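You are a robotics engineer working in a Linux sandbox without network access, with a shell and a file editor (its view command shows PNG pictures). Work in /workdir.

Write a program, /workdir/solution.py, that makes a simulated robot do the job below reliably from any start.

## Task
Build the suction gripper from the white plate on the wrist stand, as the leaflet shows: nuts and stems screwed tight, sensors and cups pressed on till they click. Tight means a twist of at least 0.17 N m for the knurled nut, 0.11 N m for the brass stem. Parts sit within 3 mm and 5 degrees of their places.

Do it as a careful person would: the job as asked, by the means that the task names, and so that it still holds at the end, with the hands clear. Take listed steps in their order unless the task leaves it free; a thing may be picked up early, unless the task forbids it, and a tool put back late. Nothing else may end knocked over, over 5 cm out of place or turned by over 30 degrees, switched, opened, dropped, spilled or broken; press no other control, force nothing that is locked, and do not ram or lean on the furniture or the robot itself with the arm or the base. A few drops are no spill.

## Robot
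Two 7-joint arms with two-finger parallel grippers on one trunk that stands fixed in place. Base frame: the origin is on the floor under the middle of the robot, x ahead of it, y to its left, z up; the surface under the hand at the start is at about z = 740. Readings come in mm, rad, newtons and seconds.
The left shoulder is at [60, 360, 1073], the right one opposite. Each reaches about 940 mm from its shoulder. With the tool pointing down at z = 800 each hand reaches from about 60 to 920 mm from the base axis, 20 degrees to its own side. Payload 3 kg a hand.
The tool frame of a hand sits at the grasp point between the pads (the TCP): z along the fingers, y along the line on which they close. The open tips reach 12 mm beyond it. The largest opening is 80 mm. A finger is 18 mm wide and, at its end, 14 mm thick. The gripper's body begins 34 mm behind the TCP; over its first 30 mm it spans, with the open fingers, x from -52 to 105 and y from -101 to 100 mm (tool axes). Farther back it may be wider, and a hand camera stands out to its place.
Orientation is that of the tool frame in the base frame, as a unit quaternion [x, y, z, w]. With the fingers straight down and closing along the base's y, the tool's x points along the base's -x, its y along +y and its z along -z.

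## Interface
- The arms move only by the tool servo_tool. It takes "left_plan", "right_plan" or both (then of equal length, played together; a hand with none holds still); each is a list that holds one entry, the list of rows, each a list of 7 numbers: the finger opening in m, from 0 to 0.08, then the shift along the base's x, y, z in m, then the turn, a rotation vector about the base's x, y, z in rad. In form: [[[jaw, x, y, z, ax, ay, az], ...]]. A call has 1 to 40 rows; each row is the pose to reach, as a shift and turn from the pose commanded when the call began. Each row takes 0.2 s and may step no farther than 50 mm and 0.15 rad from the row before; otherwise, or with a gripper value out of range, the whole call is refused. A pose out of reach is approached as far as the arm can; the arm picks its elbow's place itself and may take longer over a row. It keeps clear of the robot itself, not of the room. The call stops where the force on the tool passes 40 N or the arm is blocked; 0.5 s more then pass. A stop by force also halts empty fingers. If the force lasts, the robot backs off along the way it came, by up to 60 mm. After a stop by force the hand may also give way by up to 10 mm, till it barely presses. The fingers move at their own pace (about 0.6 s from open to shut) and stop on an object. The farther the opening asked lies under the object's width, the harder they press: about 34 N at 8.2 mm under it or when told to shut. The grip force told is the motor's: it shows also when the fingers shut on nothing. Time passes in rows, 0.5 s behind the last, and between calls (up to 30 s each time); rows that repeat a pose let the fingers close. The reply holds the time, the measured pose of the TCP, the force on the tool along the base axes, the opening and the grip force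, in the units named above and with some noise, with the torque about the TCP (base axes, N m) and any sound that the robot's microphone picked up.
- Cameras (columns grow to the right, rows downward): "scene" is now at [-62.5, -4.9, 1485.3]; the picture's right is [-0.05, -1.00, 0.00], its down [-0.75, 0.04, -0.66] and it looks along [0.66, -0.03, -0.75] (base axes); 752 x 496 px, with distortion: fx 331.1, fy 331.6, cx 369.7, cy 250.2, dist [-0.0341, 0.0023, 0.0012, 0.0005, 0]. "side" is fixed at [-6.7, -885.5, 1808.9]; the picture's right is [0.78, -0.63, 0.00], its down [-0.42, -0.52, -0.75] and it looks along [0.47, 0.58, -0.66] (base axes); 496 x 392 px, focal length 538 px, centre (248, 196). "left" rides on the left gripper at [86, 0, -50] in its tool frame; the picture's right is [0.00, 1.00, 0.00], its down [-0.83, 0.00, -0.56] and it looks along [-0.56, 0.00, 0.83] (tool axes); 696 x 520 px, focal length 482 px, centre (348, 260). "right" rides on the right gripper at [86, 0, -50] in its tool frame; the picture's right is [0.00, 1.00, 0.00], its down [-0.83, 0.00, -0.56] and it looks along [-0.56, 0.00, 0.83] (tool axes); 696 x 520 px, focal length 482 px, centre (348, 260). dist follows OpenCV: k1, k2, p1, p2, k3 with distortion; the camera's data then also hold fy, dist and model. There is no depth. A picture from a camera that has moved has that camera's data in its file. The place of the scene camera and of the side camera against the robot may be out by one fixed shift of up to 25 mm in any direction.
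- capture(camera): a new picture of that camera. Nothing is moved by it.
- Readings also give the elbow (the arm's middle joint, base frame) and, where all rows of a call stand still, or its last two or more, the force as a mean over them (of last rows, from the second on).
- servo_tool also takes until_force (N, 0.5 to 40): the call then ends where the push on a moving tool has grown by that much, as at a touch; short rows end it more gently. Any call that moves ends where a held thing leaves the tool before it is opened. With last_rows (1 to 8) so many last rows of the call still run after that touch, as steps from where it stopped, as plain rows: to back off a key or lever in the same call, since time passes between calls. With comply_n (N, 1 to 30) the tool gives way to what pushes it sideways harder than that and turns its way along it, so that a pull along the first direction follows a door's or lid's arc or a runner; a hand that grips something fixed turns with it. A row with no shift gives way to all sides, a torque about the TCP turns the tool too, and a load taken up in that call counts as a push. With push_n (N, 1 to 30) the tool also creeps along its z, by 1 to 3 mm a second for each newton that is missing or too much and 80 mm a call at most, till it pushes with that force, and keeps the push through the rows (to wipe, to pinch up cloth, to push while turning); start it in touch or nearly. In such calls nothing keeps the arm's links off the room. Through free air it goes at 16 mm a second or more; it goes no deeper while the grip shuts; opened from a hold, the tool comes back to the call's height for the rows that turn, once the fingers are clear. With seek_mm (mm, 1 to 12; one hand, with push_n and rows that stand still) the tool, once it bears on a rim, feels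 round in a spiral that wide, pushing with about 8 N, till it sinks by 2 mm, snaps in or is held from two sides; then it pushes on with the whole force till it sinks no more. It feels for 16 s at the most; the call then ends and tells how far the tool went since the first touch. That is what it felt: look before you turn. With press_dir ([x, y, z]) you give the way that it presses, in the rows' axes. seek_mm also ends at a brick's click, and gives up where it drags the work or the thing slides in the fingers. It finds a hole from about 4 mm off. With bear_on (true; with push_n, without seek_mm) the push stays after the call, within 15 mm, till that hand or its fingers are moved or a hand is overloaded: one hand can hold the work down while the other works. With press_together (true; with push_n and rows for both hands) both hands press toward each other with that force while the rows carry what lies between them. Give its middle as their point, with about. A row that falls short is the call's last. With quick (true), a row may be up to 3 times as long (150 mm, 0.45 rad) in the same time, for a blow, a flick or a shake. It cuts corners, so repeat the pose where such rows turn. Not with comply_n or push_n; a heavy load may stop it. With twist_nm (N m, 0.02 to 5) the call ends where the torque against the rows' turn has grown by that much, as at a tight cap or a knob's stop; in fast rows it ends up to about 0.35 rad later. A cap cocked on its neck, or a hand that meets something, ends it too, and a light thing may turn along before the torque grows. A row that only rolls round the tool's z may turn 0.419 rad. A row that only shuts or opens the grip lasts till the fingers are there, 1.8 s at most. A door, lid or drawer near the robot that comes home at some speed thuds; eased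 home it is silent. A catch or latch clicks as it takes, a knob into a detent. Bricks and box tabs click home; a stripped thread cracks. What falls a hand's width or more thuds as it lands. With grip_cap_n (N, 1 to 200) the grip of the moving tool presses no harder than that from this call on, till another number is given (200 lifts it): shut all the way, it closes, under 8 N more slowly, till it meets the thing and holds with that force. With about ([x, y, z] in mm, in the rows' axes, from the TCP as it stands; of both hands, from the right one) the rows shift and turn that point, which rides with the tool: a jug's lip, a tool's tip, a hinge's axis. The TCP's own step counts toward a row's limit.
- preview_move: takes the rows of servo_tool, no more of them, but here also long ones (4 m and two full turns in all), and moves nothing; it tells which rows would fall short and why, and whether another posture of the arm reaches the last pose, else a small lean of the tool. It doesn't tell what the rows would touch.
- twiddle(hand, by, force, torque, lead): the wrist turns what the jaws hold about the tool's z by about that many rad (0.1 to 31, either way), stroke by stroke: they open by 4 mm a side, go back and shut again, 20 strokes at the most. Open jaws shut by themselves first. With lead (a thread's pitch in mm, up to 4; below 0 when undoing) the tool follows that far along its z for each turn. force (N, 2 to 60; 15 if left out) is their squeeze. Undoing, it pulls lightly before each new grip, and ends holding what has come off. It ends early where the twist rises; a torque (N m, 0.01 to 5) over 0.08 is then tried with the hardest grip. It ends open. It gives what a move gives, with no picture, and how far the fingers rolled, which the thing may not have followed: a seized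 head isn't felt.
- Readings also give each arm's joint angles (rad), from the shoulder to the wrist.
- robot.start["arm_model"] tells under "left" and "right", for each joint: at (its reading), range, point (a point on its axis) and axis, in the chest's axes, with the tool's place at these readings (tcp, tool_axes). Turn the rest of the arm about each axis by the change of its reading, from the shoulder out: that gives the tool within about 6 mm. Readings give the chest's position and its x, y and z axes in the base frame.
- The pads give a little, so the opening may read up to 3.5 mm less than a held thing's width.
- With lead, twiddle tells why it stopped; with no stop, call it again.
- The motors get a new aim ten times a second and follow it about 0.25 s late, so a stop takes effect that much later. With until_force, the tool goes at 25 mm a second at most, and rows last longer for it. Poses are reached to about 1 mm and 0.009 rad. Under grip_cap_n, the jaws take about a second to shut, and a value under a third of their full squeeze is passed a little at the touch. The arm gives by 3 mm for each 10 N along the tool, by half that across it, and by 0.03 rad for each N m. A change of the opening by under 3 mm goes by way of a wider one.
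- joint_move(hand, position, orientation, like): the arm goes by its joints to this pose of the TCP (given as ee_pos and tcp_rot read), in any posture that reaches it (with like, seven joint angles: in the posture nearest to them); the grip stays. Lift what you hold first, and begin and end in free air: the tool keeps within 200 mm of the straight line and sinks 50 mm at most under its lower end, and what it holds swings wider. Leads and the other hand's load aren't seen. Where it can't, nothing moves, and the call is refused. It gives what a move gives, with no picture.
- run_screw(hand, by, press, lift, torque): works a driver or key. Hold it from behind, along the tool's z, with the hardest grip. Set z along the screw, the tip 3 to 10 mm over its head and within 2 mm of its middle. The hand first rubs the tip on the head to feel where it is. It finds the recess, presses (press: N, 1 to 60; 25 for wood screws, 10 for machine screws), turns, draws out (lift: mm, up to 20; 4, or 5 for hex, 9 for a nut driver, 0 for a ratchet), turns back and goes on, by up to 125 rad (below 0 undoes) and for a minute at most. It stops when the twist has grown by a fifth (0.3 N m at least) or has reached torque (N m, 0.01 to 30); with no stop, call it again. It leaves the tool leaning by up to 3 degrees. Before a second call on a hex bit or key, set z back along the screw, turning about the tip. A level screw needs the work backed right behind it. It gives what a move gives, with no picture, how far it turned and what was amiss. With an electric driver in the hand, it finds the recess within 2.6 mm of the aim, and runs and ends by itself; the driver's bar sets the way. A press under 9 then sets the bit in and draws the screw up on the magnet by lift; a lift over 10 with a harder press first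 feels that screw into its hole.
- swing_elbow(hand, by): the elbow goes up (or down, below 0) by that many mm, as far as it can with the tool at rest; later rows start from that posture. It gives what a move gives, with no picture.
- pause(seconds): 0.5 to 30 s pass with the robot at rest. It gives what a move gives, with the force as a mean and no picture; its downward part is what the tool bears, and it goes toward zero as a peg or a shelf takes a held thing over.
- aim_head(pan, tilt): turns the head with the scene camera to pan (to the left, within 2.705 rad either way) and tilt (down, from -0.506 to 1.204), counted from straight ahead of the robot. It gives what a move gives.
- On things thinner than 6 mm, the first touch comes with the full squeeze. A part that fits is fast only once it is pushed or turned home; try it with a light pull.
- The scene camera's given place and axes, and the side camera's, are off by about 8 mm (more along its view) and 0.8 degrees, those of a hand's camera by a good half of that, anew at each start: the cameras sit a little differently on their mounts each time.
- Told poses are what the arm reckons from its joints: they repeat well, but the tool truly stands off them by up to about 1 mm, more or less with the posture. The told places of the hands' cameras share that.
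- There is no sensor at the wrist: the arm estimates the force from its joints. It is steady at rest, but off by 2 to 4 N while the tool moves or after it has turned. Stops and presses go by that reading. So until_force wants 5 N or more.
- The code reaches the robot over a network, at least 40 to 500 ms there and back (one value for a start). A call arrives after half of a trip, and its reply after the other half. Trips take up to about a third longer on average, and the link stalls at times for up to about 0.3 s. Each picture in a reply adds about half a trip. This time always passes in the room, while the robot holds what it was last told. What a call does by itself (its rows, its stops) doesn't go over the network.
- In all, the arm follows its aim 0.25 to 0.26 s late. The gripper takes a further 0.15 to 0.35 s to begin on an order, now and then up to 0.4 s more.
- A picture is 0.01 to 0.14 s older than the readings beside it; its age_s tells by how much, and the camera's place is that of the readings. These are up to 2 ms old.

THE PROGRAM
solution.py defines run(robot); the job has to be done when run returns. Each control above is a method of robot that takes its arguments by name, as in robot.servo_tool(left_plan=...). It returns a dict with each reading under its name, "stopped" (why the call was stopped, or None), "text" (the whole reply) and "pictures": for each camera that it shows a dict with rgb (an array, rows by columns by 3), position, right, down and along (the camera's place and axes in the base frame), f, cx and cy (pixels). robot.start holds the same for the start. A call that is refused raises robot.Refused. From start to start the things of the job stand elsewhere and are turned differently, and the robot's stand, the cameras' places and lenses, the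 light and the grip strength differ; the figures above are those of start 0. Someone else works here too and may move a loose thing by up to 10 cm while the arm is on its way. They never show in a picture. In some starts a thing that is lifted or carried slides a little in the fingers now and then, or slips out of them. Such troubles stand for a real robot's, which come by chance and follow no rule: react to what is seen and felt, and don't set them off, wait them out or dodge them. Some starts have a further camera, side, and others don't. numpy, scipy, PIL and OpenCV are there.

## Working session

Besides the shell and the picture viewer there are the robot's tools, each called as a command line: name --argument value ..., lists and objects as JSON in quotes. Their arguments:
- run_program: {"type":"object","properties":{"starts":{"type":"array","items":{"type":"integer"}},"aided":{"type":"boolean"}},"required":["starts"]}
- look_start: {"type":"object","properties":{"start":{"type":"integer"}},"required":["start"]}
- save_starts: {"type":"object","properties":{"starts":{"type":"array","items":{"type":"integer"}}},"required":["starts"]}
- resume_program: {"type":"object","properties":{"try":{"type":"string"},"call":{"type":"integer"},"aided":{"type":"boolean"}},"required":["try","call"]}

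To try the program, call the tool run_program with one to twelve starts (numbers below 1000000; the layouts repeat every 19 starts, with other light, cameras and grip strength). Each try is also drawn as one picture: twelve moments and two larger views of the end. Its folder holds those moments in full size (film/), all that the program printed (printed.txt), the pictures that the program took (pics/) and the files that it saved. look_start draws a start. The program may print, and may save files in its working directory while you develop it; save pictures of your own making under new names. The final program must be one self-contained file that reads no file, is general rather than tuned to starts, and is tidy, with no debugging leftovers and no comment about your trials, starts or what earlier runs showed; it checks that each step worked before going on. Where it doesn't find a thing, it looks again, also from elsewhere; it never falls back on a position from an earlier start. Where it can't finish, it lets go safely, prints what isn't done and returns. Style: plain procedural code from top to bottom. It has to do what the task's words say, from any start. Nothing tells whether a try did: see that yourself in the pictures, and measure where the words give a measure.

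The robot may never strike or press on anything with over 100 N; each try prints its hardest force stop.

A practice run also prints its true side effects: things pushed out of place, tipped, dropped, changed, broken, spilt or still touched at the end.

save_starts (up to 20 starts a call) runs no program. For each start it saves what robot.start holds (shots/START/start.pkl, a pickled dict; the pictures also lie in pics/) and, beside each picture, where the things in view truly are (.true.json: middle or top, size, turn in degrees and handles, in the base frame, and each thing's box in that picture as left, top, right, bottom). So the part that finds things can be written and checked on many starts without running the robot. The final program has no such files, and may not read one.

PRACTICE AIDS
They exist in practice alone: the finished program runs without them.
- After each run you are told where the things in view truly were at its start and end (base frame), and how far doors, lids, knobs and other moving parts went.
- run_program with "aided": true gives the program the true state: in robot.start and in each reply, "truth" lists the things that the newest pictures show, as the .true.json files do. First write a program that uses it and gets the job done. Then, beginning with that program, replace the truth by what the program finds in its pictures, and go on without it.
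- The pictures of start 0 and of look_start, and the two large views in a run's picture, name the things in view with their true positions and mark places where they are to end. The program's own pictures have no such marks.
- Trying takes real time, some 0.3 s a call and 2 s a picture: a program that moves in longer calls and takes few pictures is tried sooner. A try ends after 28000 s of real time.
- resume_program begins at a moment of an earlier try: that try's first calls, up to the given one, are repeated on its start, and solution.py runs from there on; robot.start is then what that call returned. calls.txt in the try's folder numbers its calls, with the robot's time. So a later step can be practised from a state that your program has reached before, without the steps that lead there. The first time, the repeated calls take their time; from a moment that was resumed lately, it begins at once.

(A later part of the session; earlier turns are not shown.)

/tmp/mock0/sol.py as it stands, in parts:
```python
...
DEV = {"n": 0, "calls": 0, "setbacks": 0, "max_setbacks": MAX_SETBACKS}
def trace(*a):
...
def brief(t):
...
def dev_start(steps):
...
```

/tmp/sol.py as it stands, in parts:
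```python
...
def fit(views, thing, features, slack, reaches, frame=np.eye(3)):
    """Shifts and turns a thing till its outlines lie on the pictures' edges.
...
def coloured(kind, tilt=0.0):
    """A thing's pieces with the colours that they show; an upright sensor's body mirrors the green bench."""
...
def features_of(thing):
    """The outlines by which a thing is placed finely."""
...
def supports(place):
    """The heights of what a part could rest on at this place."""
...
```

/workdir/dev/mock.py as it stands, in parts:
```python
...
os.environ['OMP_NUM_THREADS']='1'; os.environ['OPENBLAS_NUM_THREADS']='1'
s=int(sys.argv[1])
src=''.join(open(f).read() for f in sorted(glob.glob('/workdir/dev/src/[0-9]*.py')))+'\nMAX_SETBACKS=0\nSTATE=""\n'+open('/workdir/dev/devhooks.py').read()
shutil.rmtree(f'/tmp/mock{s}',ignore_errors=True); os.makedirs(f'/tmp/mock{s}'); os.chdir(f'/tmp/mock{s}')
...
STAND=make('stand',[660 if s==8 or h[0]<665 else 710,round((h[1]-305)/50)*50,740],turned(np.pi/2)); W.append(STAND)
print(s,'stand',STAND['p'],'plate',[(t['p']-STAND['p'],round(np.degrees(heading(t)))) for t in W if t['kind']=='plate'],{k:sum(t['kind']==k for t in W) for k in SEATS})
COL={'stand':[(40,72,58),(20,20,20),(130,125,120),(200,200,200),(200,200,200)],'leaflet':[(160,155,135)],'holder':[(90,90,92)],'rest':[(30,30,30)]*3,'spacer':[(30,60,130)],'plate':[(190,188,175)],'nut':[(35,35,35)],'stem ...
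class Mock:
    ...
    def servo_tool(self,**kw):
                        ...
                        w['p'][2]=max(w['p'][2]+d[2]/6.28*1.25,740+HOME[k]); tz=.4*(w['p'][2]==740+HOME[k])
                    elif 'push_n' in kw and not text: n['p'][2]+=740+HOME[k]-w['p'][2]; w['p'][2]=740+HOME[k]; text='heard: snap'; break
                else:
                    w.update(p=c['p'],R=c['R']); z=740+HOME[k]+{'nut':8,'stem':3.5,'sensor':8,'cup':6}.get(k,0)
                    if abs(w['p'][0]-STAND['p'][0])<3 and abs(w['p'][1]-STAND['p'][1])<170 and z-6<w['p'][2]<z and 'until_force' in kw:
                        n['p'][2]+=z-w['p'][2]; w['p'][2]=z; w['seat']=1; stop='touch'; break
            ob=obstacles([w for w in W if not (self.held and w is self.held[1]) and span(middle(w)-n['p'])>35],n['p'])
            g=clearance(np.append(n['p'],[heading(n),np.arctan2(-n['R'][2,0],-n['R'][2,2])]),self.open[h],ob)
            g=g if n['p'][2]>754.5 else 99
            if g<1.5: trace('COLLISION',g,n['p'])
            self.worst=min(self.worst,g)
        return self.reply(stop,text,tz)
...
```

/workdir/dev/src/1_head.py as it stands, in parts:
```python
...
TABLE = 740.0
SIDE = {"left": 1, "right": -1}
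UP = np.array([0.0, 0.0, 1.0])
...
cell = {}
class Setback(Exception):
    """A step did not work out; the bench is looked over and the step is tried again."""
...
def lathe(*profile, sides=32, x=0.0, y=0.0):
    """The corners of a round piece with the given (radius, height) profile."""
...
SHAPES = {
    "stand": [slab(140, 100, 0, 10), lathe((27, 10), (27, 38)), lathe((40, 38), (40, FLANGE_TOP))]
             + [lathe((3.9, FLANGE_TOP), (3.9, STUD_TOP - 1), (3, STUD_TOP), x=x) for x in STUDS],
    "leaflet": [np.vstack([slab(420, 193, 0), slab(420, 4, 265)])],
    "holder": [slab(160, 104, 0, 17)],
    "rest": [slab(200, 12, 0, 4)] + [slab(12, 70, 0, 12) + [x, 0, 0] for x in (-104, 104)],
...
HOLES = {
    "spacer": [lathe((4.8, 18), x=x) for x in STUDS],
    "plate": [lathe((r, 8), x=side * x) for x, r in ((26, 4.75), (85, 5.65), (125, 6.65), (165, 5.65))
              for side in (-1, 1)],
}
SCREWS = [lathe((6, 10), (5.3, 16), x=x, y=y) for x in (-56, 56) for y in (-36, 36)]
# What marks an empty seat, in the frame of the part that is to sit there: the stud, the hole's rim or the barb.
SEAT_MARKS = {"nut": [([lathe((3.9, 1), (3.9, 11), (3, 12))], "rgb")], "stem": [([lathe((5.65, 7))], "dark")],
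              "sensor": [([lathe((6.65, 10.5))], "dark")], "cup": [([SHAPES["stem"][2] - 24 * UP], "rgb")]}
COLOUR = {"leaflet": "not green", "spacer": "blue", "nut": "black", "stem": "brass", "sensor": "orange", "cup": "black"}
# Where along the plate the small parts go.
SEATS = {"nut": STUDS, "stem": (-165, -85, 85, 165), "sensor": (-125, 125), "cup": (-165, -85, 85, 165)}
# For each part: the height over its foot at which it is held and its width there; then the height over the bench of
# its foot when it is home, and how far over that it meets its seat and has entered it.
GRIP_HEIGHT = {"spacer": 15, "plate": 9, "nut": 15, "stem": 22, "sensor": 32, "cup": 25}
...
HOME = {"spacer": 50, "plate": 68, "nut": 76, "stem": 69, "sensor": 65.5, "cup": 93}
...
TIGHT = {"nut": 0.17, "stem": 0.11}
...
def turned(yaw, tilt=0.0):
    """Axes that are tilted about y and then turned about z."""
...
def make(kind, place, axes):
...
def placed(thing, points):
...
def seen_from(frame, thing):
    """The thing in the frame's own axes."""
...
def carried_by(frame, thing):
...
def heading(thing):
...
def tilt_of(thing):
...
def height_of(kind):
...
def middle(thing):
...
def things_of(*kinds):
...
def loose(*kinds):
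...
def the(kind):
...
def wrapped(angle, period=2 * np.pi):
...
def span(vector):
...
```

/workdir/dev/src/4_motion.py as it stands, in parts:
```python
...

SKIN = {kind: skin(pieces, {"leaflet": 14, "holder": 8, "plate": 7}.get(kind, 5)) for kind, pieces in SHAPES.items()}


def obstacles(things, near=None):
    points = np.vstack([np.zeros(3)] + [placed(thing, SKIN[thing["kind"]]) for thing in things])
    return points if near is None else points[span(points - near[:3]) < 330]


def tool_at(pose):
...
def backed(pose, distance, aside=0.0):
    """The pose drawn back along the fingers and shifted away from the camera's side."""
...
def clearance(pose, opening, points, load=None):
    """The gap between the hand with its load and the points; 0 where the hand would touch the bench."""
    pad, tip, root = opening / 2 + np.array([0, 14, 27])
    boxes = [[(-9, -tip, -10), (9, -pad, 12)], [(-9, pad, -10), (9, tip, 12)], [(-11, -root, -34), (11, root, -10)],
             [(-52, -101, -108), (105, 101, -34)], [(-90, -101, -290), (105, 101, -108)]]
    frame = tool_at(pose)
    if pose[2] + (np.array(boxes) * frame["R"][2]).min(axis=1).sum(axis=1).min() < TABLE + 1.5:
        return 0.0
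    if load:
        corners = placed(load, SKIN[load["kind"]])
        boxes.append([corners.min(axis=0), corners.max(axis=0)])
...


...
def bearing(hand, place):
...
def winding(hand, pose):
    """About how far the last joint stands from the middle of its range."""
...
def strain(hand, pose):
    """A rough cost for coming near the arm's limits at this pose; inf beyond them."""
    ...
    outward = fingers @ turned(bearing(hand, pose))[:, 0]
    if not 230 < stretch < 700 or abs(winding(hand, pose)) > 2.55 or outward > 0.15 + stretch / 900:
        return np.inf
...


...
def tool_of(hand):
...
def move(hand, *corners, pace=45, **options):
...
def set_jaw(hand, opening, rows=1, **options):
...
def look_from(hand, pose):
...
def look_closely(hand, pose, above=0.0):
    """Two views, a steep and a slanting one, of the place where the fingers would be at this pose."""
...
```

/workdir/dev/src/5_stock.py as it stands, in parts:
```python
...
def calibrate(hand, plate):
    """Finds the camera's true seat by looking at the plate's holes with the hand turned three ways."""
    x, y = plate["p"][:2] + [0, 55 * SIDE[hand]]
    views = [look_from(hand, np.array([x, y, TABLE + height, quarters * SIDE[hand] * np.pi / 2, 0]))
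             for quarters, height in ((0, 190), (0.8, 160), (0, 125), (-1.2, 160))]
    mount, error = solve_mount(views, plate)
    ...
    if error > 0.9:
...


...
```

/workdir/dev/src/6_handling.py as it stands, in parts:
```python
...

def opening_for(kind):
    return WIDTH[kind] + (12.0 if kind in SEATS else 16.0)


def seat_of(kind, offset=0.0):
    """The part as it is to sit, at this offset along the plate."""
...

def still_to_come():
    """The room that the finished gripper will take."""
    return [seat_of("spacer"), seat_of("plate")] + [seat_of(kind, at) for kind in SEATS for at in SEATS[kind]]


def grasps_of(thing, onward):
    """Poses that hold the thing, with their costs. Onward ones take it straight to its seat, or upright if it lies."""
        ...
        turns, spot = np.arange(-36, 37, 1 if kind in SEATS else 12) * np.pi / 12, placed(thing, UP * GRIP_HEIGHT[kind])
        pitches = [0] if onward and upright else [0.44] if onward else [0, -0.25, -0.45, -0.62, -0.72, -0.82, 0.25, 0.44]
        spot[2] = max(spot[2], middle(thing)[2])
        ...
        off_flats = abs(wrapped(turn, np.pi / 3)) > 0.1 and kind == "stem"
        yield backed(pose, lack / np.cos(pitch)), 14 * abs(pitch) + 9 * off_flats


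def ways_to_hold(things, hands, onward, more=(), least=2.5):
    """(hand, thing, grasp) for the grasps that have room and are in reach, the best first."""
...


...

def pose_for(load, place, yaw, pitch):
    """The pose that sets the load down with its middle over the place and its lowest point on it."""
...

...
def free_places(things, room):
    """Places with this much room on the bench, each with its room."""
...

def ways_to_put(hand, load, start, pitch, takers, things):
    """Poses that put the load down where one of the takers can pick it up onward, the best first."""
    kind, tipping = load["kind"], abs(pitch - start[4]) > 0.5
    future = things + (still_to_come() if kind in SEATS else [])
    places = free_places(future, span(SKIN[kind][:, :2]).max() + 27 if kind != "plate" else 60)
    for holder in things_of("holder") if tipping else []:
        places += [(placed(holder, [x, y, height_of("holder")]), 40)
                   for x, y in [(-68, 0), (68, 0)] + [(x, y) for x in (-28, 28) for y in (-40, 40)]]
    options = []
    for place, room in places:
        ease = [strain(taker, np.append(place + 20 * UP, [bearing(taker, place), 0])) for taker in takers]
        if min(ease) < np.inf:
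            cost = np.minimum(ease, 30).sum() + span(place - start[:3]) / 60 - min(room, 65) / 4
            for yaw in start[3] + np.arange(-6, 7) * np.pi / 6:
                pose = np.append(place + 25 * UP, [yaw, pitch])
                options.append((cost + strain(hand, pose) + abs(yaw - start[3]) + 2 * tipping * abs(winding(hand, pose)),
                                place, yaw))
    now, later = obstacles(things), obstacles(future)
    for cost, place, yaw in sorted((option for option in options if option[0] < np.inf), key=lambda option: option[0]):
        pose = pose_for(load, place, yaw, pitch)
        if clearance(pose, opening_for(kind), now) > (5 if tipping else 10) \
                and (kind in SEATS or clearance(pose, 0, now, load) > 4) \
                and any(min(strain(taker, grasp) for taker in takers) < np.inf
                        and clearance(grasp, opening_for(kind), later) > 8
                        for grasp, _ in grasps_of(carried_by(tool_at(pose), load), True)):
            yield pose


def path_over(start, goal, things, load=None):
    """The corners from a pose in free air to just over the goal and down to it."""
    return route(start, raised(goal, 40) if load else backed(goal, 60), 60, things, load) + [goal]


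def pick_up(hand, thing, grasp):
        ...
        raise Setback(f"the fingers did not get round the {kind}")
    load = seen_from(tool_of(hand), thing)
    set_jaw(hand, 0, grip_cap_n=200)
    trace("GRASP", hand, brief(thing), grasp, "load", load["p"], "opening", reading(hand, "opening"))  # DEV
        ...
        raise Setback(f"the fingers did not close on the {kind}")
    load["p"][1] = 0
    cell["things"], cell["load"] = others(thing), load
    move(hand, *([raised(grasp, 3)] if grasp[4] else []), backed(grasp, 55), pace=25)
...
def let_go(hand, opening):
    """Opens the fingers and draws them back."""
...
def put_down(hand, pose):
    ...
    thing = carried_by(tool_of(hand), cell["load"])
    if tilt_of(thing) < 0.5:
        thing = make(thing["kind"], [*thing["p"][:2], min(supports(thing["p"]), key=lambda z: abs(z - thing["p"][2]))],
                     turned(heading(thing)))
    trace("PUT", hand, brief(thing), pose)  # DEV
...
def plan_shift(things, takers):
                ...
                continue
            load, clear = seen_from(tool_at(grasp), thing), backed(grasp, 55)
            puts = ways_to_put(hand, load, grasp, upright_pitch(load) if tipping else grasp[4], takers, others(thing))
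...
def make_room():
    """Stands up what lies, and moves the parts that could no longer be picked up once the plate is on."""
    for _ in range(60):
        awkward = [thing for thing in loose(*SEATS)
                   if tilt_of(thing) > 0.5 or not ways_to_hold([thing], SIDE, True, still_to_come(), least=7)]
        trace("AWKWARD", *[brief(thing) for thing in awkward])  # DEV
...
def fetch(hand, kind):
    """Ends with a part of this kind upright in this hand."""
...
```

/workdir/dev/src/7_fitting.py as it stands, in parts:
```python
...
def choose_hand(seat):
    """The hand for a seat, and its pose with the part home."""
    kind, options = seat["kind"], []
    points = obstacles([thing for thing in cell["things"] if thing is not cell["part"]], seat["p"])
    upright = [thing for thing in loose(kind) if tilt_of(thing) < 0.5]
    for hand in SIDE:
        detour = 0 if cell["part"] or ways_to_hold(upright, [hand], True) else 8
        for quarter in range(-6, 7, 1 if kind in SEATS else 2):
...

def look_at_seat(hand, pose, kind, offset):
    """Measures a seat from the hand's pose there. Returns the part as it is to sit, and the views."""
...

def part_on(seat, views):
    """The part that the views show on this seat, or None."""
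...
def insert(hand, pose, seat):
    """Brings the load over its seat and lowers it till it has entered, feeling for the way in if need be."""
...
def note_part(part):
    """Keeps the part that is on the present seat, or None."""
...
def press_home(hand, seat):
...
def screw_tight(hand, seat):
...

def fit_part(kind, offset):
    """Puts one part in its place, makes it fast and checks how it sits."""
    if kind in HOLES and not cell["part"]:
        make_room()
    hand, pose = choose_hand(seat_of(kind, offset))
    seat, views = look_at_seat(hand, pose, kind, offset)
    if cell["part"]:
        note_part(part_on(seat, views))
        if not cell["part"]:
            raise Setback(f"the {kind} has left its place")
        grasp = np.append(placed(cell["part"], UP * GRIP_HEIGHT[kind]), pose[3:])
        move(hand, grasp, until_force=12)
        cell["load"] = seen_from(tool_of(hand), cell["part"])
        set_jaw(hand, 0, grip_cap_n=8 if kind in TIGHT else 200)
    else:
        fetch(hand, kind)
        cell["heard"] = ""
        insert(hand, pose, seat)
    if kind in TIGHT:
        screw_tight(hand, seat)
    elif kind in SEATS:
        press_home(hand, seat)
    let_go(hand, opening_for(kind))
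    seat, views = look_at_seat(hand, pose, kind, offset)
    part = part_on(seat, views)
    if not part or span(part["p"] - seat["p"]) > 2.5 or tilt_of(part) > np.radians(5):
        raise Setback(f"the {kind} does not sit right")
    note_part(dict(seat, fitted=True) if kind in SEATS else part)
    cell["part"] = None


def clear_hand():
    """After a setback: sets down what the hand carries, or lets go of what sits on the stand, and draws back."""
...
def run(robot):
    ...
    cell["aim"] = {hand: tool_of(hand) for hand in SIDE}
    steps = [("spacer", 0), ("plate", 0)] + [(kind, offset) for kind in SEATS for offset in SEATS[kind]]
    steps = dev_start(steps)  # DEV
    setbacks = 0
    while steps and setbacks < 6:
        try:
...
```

View /tmp/a.png

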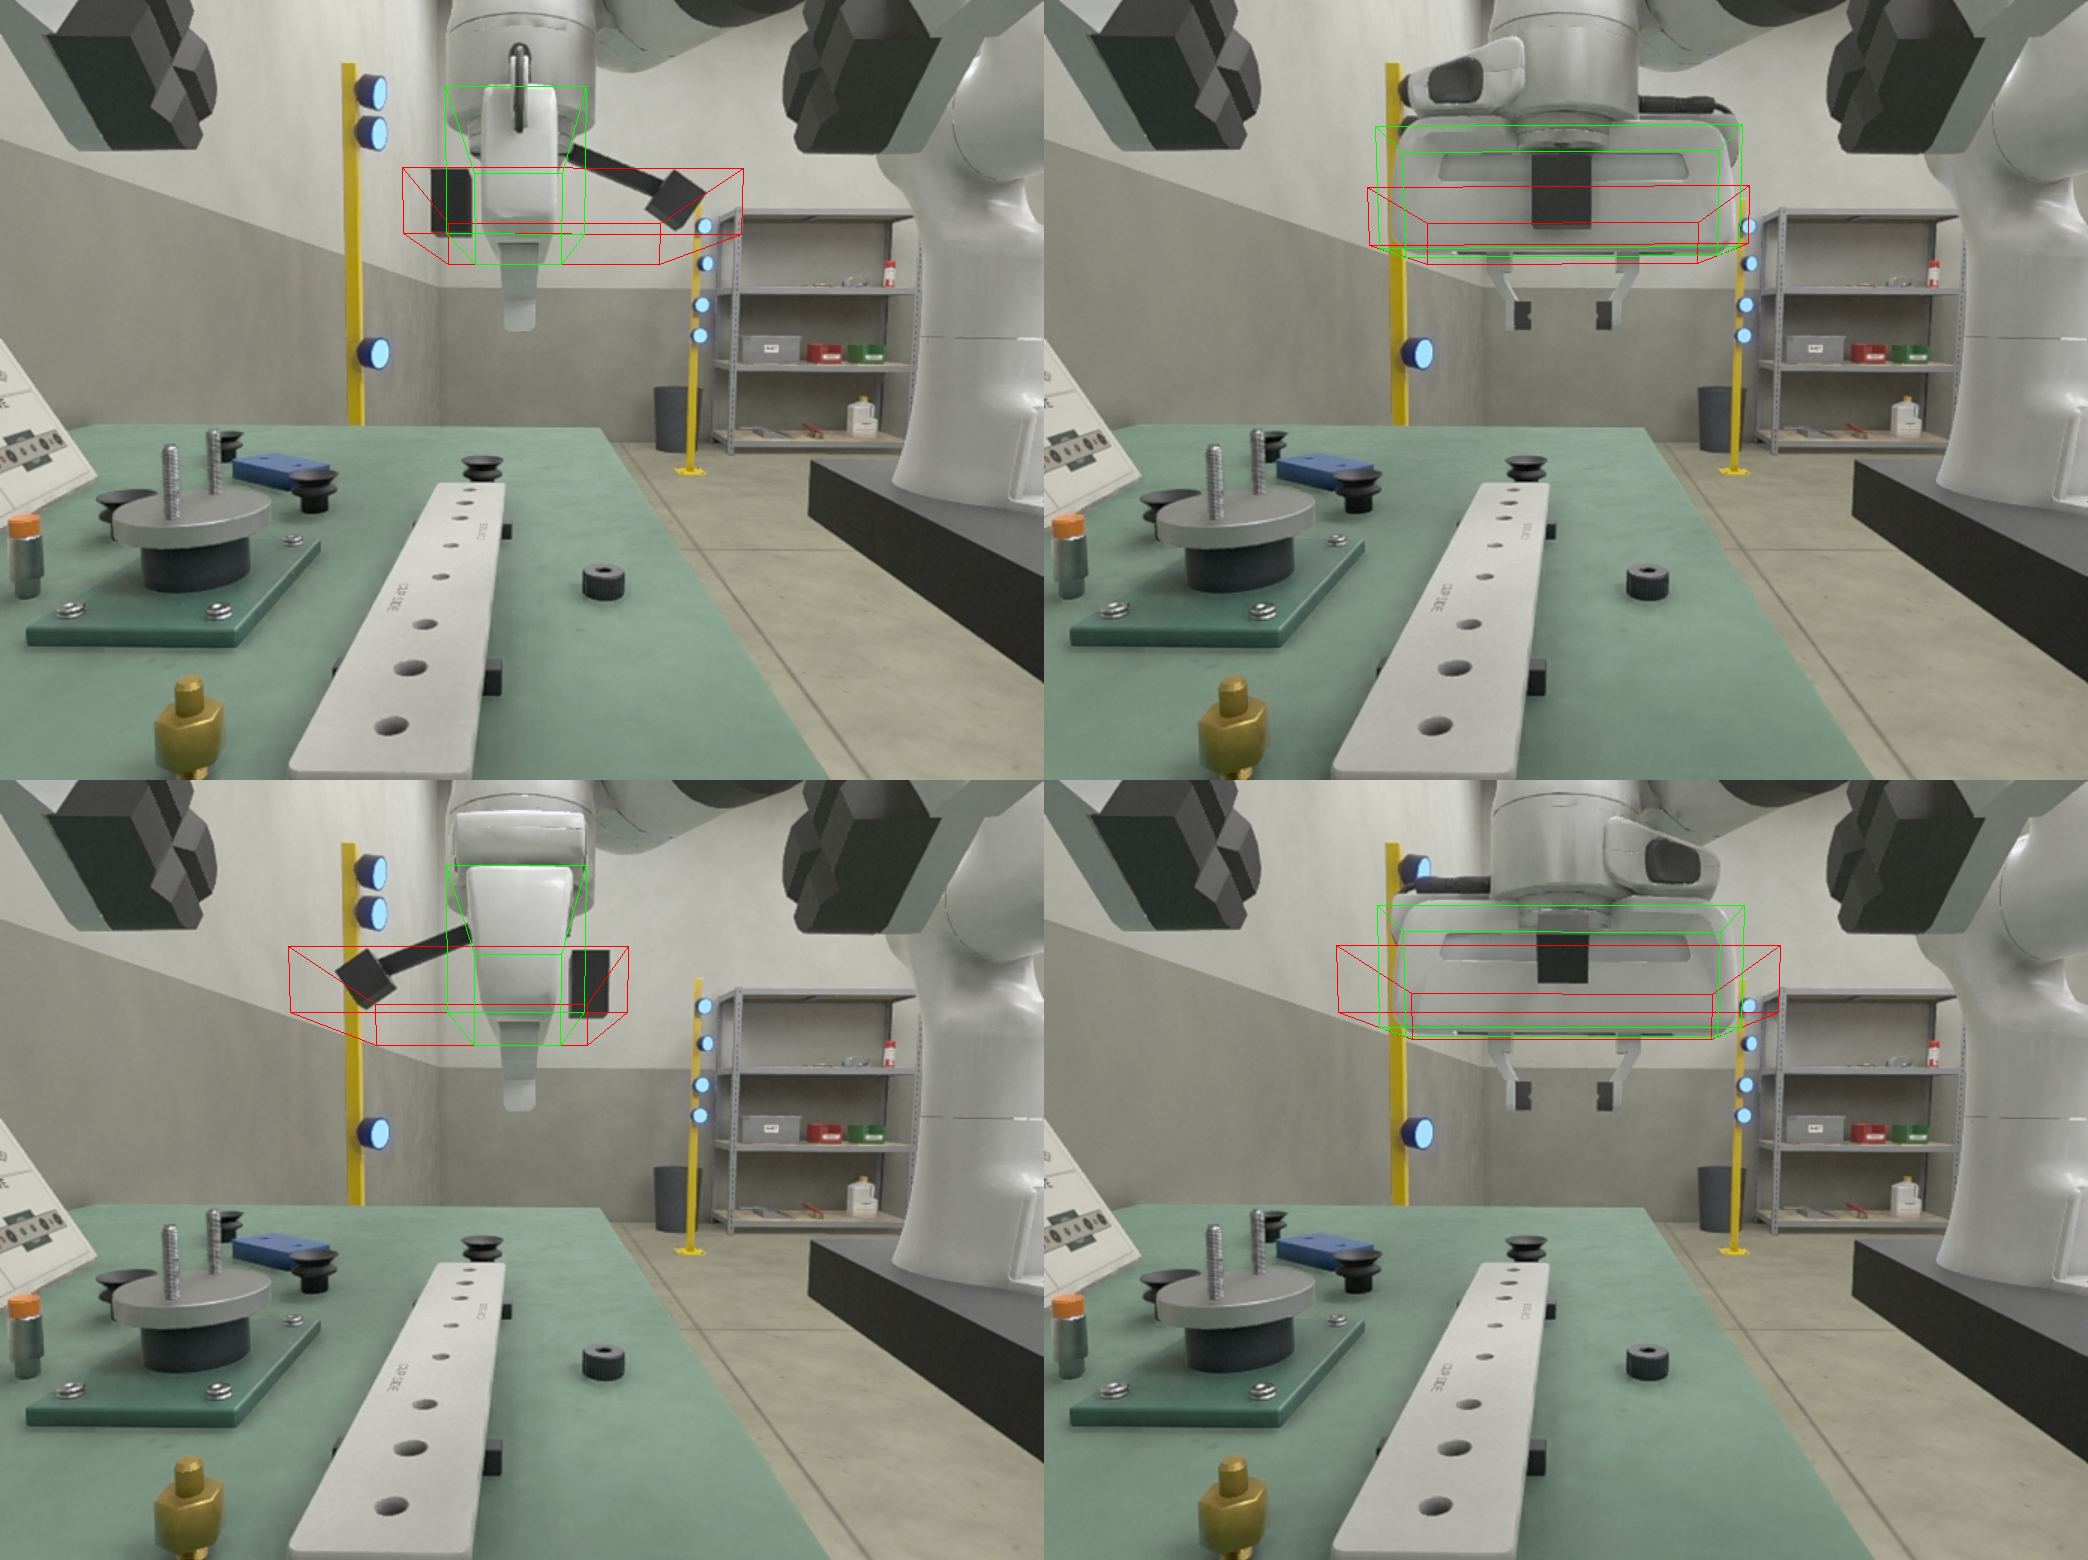

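```bash
cd /workdir/dev && python - <<'EOF'
def sub(f,*pairs):
    p='/workdir/dev/src/'+f; s=open(p).read()
    for a,b in zip(pairs[::2],pairs[1::2]):
        assert a in s,(f,a); s=s.replace(a,b)
    open(p,'w').write(s)
def swap(f,a,b,new):
    p='/workdir/dev/src/'+f; s=open(p).read(); i=s.index(a); j=s.index(b,i) if b else len(s); open(p,'w').write(s[:i]+new+s[j:])
import inspect
open('ed.py','w').write('''def sub(f,*pairs):
    p='/workdir/dev/src/'+f; s=open(p).read()
    for a,b in zip(pairs[::2],pairs[1::2]):
        assert a in s,(f,a); s=s.replace(a,b)
    open(p,'w').write(s)
def swap(f,a,b,new):
    p='/workdir/dev/src/'+f; s=open(p).read(); i=s.index(a); j=s.index(b,i) if b else len(s); open(p,'w').write(s[:i]+new+s[j:])
''')
sub('4_motion.py','''    boxes = [[(-9, -tip, -10), (9, -pad, 12)], [(-9, pad, -10), (9, tip, 12)], [(-11, -root, -34), (11, root, -10)],
             [(-52, -101, -108), (105, 101, -34)], [(-90, -101, -290), (105, 101, -108)]]
''','''    boxes = [[(-9, -tip, -8), (9, -pad, 12)], [(-9, pad, -8), (9, tip, 12)], [(-12, -root, -34), (12, root, -8)],
             *HAND_BOXES]
''','''def obstacles(''','''# Boxes in the tool frame round the gripper's body, the block on its back, the camera with its arm, and the wrist.
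# They reach far back, so a pose that is clear can also be left along the fingers.
HAND_BOXES = [[(low, -half_width, -290), (high, half_width, front)] for low, high, half_width, front in (
    (-25, 25, 101, -34), (-52, 0, 21, -35), (68, 96, 21, -40), (0, 109, 21, -54), (-33, 33, 101, -65),
    (-54, 54, 101, -95))]


def obstacles(''','''for kind, pieces in SHAPES.items()}


# Boxes''','''for kind, pieces in SHAPES.items()}
# Boxes''','stretch < 700','stretch < 705')
sub('5_stock.py','''    x, y = plate["p"][:2] + [0, 55 * SIDE[hand]]
    views = [look_from(hand, np.array([x, y, TABLE + height, quarters * SIDE[hand] * np.pi / 2, 0]))
             for quarters, height in ((0, 190), (0.8, 160), (0, 125), (-1.2, 160))]''','''    place = plate["p"] + [0, 55 * SIDE[hand], 0]
    views = [look_from(hand, np.append(place + height * UP, [bearing(hand, place) + SIDE[hand] * turn, 0]))
             for turn, height in ((0, 180), (1.5, 150), (0, 115), (-1.65, 150))]''')
sub('6_handling.py','else 16.0)','else 22.0)',
'''def still_to_come():
    """The room that the finished gripper will take."""
    return [seat_of("spacer"), seat_of("plate")] + [seat_of(kind, at) for kind in SEATS for at in SEATS[kind]]
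''','''def built_before(kind):
    """What may be on the stand by the time that a part of this kind is fetched."""
    last = max(index for index, step in enumerate(STEPS) if step[0] == kind)
    return [seat_of(*step) for step in STEPS[:last]]
''',
'''        yield backed(pose, lack / np.cos(pitch)), 14 * abs(pitch) + 9 * off_flats
''','''        for aside in (0,) if kind in SEATS else (0, -4, 4, -8, 8):
            yield (np.append(placed(tool_at(pose), [0, aside, -lack / np.cos(pitch)]), pose[3:]),
                   14 * abs(pitch) + 9 * off_flats + 2 * abs(aside))
''',
'pitches = [0] if onward and upright else','pitches = [0] if onward and upright or kind == "plate" else',
'''def ways_to_hold(things, hands, onward, more=(), least=2.5):''','''def ways_to_hold(things, hands, onward, more=(), least=2.5):''',
'''    load = seen_from(tool_of(hand), thing)
''','''    load = held_by(tool_of(hand), thing)
''','''    load["p"][1] = 0
''','','seen_from(tool_at(grasp), thing), backed','held_by(tool_at(grasp), thing), backed',
'''def pose_for(''','''def held_by(tool, thing):
    """The thing in the tool frame once the fingers have pushed it into their middle."""
    load = seen_from(tool, thing)
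    return dict(load, p=load["p"] * [1, 0, 1])


def pose_for(''',
'''        awkward = [thing for thing in loose(*SEATS)
                   if tilt_of(thing) > 0.5 or not ways_to_hold([thing], SIDE, True, still_to_come(), least=7)]''',
'''        awkward = [thing for thing in loose("plate", *SEATS) if tilt_of(thing) > 0.5
                   or not ways_to_hold([thing], SIDE, True, built_before(thing["kind"]), ROOM_NEEDED[thing["kind"] in SEATS])]''',
'''def opening_for(''','''ROOM_NEEDED = (4.5, 8)


def opening_for(''')
swap('6_handling.py','def ways_to_put(','def path_over','''def ways_to_put(hand, load, start, pitch, takers, things):
    """Poses that put the load down where one of the takers can pick it up onward, the best first."""
    kind, tipping = load["kind"], abs(pitch - start[4]) > 0.5
    future, yaws = things + built_before(kind), start[3] + np.arange(-6, 7) * np.pi / 6
    if kind == "plate":
        places = [(placed(the("rest"), [x, y, height_of("rest")]), -3 * abs(y))
                  for x in (0, -50, 50) for y in range(-27, 28, 3)]
        yaws = [start[3] + wrapped(heading(the("rest")) - start[3], np.pi)]
    else:
        places = free_places(future, span(SKIN[kind][:, :2]).max() + 27)
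    for holder in things_of("holder") if tipping else []:
        places += [(placed(holder, [x, y, height_of("holder")]), 40)
                   for x, y in [(-68, 0), (68, 0)] + [(x, y) for x in (-28, 28) for y in (-40, 40)]]
    options = []
    for place, room in places:
        ease = [strain(taker, np.append(place + 20 * UP, [bearing(taker, place), 0])) for taker in takers]
        for yaw in yaws if min(ease) < np.inf else []:
            pose = np.append(place + 25 * UP, [yaw, pitch])
            effort = strain(hand, pose) + abs(yaw - start[3]) + 2 * tipping * abs(winding(hand, pose))
            if effort < np.inf:
                options.append((effort + np.minimum(ease, 30).sum() + span(place - start[:3]) / 60 - min(room, 65) / 4,
                                place, yaw))
    now, later = obstacles(things), obstacles(future)
    for _, place, yaw in sorted(options, key=lambda option: option[0]):
        pose = pose_for(load, place, yaw, pitch)
        if clearance(pose, opening_for(kind), now) > (5 if tipping else 9) \\
                and any(min(strain(taker, grasp) for taker in takers) < np.inf
                        and clearance(grasp, opening_for(kind), later) > ROOM_NEEDED[kind in SEATS] + 3
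                        for grasp, _ in grasps_of(carried_by(tool_at(pose), load), True)):
            yield pose


''')
sub('6_handling.py','''min(supports(thing["p"]), key=lambda z: abs(z - thing["p"][2]))],
                     turned(heading(thing)))''','''min(levels, key=lambda z: abs(z - thing["p"][2]))], turned(heading(thing)))''','''    if tilt_of(thing) < 0.5:
        thing = make(''','''    if tilt_of(thing) < 0.5:
        levels = supports(thing["p"]) + [TABLE + height_of("rest")] * (thing["kind"] == "plate")
        thing = make(''')
sub('1_head.py','''# For each part''','''STEPS = [("spacer", 0), ("plate", 0)] + [(kind, offset) for kind in SEATS for offset in SEATS[kind]]
# For each part''',''',
              "sensor": [([lathe((6.65, 10.5))], "dark")], "cup": [([SHAPES["stem"][2] - 24 * UP], "rgb")]}''',''',
              "sensor": [([lathe((6.65, 10.5))], "dark")]}''',"the stud, the hole's rim or the barb","the stud or the hole's rim")
swap('7_fitting.py','def look_at_seat','def part_on','''def look_at_seat(hand, pose, kind):
    cell["jaw"][hand] = opening_for(kind)
    return look_closely(hand, pose, above=0 if kind in SEATS else 40)


def measure_seat(views, kind, offset):
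    """The part as it is to sit, by what the views show of the stand, the plate or the stem that takes it."""
    if kind == "cup":
        stem = part_on(seat_of("stem", offset), views)
        seat, share = (make(kind, placed(stem, 24 * UP), seat_of(kind)["R"]), 1) if stem else (None, 0)
    elif kind in SEATS:
        plate, fitted = the("plate"), [thing for thing in things_of(*SEATS) if thing["fitted"]]
        holes = [rim for rim in HOLES["plate"]
                 if all(span(placed(plate, rim.mean(axis=0)) - thing["p"]) > 20 for thing in fitted)]
        plate = fit(views, plate, coloured("plate") + [(holes, "dark")], [2, 2, 0.5, 0, 0, 0.01], (4, 2, 1))[0]
        seat = make(kind, placed(plate, [offset, 0, HOME[kind] - HOME["plate"]]), plate["R"])
        trace("  plate", brief(seat))  # DEV
        seat, share = fit(views, seat, SEAT_MARKS[kind], [1, 1, 0.2, 0, 0, 0], (2, 1, 0.7))
    else:
        stand, share = fit(views, the("stand"), features_of(the("stand")), [3, 3, 1, 0, 0, 0.03], (4, 2, 1))
        seat = make(kind, placed(stand, UP * HOME[kind]), stand["R"])
    if share < 0.2:
        raise Setback(f"the place of the {kind} is not to be seen")
    trace("SEAT", brief(seat), round(share, 2))  # DEV
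    return seat


''')
swap('7_fitting.py','def fit_part','def clear_hand','''def fit_part(kind, offset):
    """Puts one part in its place, makes it fast and checks how it sits."""
    if kind in HOLES and not cell["part"]:
        make_room()
    if cell["part"]:
        hand, pose, seat = cell["seat"]
        note_part(part_on(seat, look_at_seat(hand, pose, kind)))
        if not cell["part"]:
            raise Setback(f"the {kind} has left its place")
        move(hand, np.append(placed(cell["part"], UP * GRIP_HEIGHT[kind]), pose[3:]), until_force=12)
        cell["load"] = held_by(tool_of(hand), cell["part"])
        set_jaw(hand, 0, grip_cap_n=8 if kind in TIGHT else 200)
    else:
        hand, pose = choose_hand(seat_of(kind, offset))
        seat = measure_seat(look_at_seat(hand, pose, kind), kind, offset)
        fetch(hand, kind)
        cell["seat"], cell["heard"] = (hand, pose, seat), ""
        insert(hand, pose, seat)
    if kind in TIGHT:
        screw_tight(hand, seat)
    elif kind in SEATS:
        press_home(hand, seat)
    let_go(hand, opening_for(kind))
    part = part_on(seat, look_at_seat(hand, pose, kind))
    if not part or span(part["p"] - seat["p"]) > 2.8 or tilt_of(part) > np.radians(5):
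        raise Setback(f"the {kind} does not sit right")
    note_part(part)
    cell["part"] = None


''')
sub('7_fitting.py','''    steps = [("spacer", 0), ("plate", 0)] + [(kind, offset) for kind in SEATS for offset in SEATS[kind]]
    steps = dev_start(steps)  # DEV
    setbacks = 0
''','''    steps, setbacks = STEPS, 0
    steps = dev_start(steps)  # DEV
''','''obstacles([thing for thing in cell["things"] if thing is not cell["part"]], seat["p"])''','''obstacles(cell["things"], seat["p"])''','''0 if cell["part"] or ways_to_hold''','0 if ways_to_hold')
p='/workdir/dev/mock.py'; s=open(p).read()
s=s.replace("g=g if n['p'][2]>754.5 else 99","g=g if g>0 or n['p'][2]>780 else 99").replace("s=int(sys.argv[1])","s=int(sys.argv[1]); import warnings; warnings.filterwarnings('ignore',message='.*(multiply|cast)')").replace("print(s,'stand',STAND","0 and print(s,'stand',STAND")
open(p,'w').write(s)
EOF
cat > allmock.sh <<'EOF'
cd /workdir/dev; rm -f /tmp/m*.out; echo ${@:-$(seq 0 18)} | tr ' ' '\n' | xargs -P2 -I{} sh -c 'timeout 300 python mock.py {} > /tmp/m{}.out 2>&1'; for f in $(ls -v /tmp/m*.out); do tail -4 $f | tr '\n' ' '; echo; done
EOF
bash allmock.sh 0 4 10 11 12 15 17 7
```

```text
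The suction gripper is built. time 956.999999999998 calls 673 pictures 133 setbacks 0 0 worst gap 3.8 puts 5 cpu 59 
The suction gripper is built. time 1036.3999999999983 calls 735 pictures 142 setbacks 0 4 worst gap 3.6 puts 8 cpu 71 
The suction gripper is built. time 1029.1999999999975 calls 742 pictures 145 setbacks 0 7 worst gap 3.7 puts 9 cpu 90 
The suction gripper is built. time 1031.199999999998 calls 728 pictures 142 setbacks 0 10 worst gap 3.7 puts 8 cpu 63 
Setback with the spacer: the spacer has slid in the fingers 11 worst gap 6.3 puts 4 cpu 32 
Setback with the spacer: the spacer does not sit right 12 worst gap 4.0 puts 6 cpu 53 
Setback with the plate: no plate can be picked up 15 worst gap 6.3 puts 7 cpu 55 
Setback with the stem: no stem can be picked up 17 worst gap 3.8 puts 8 cpu 59 
```

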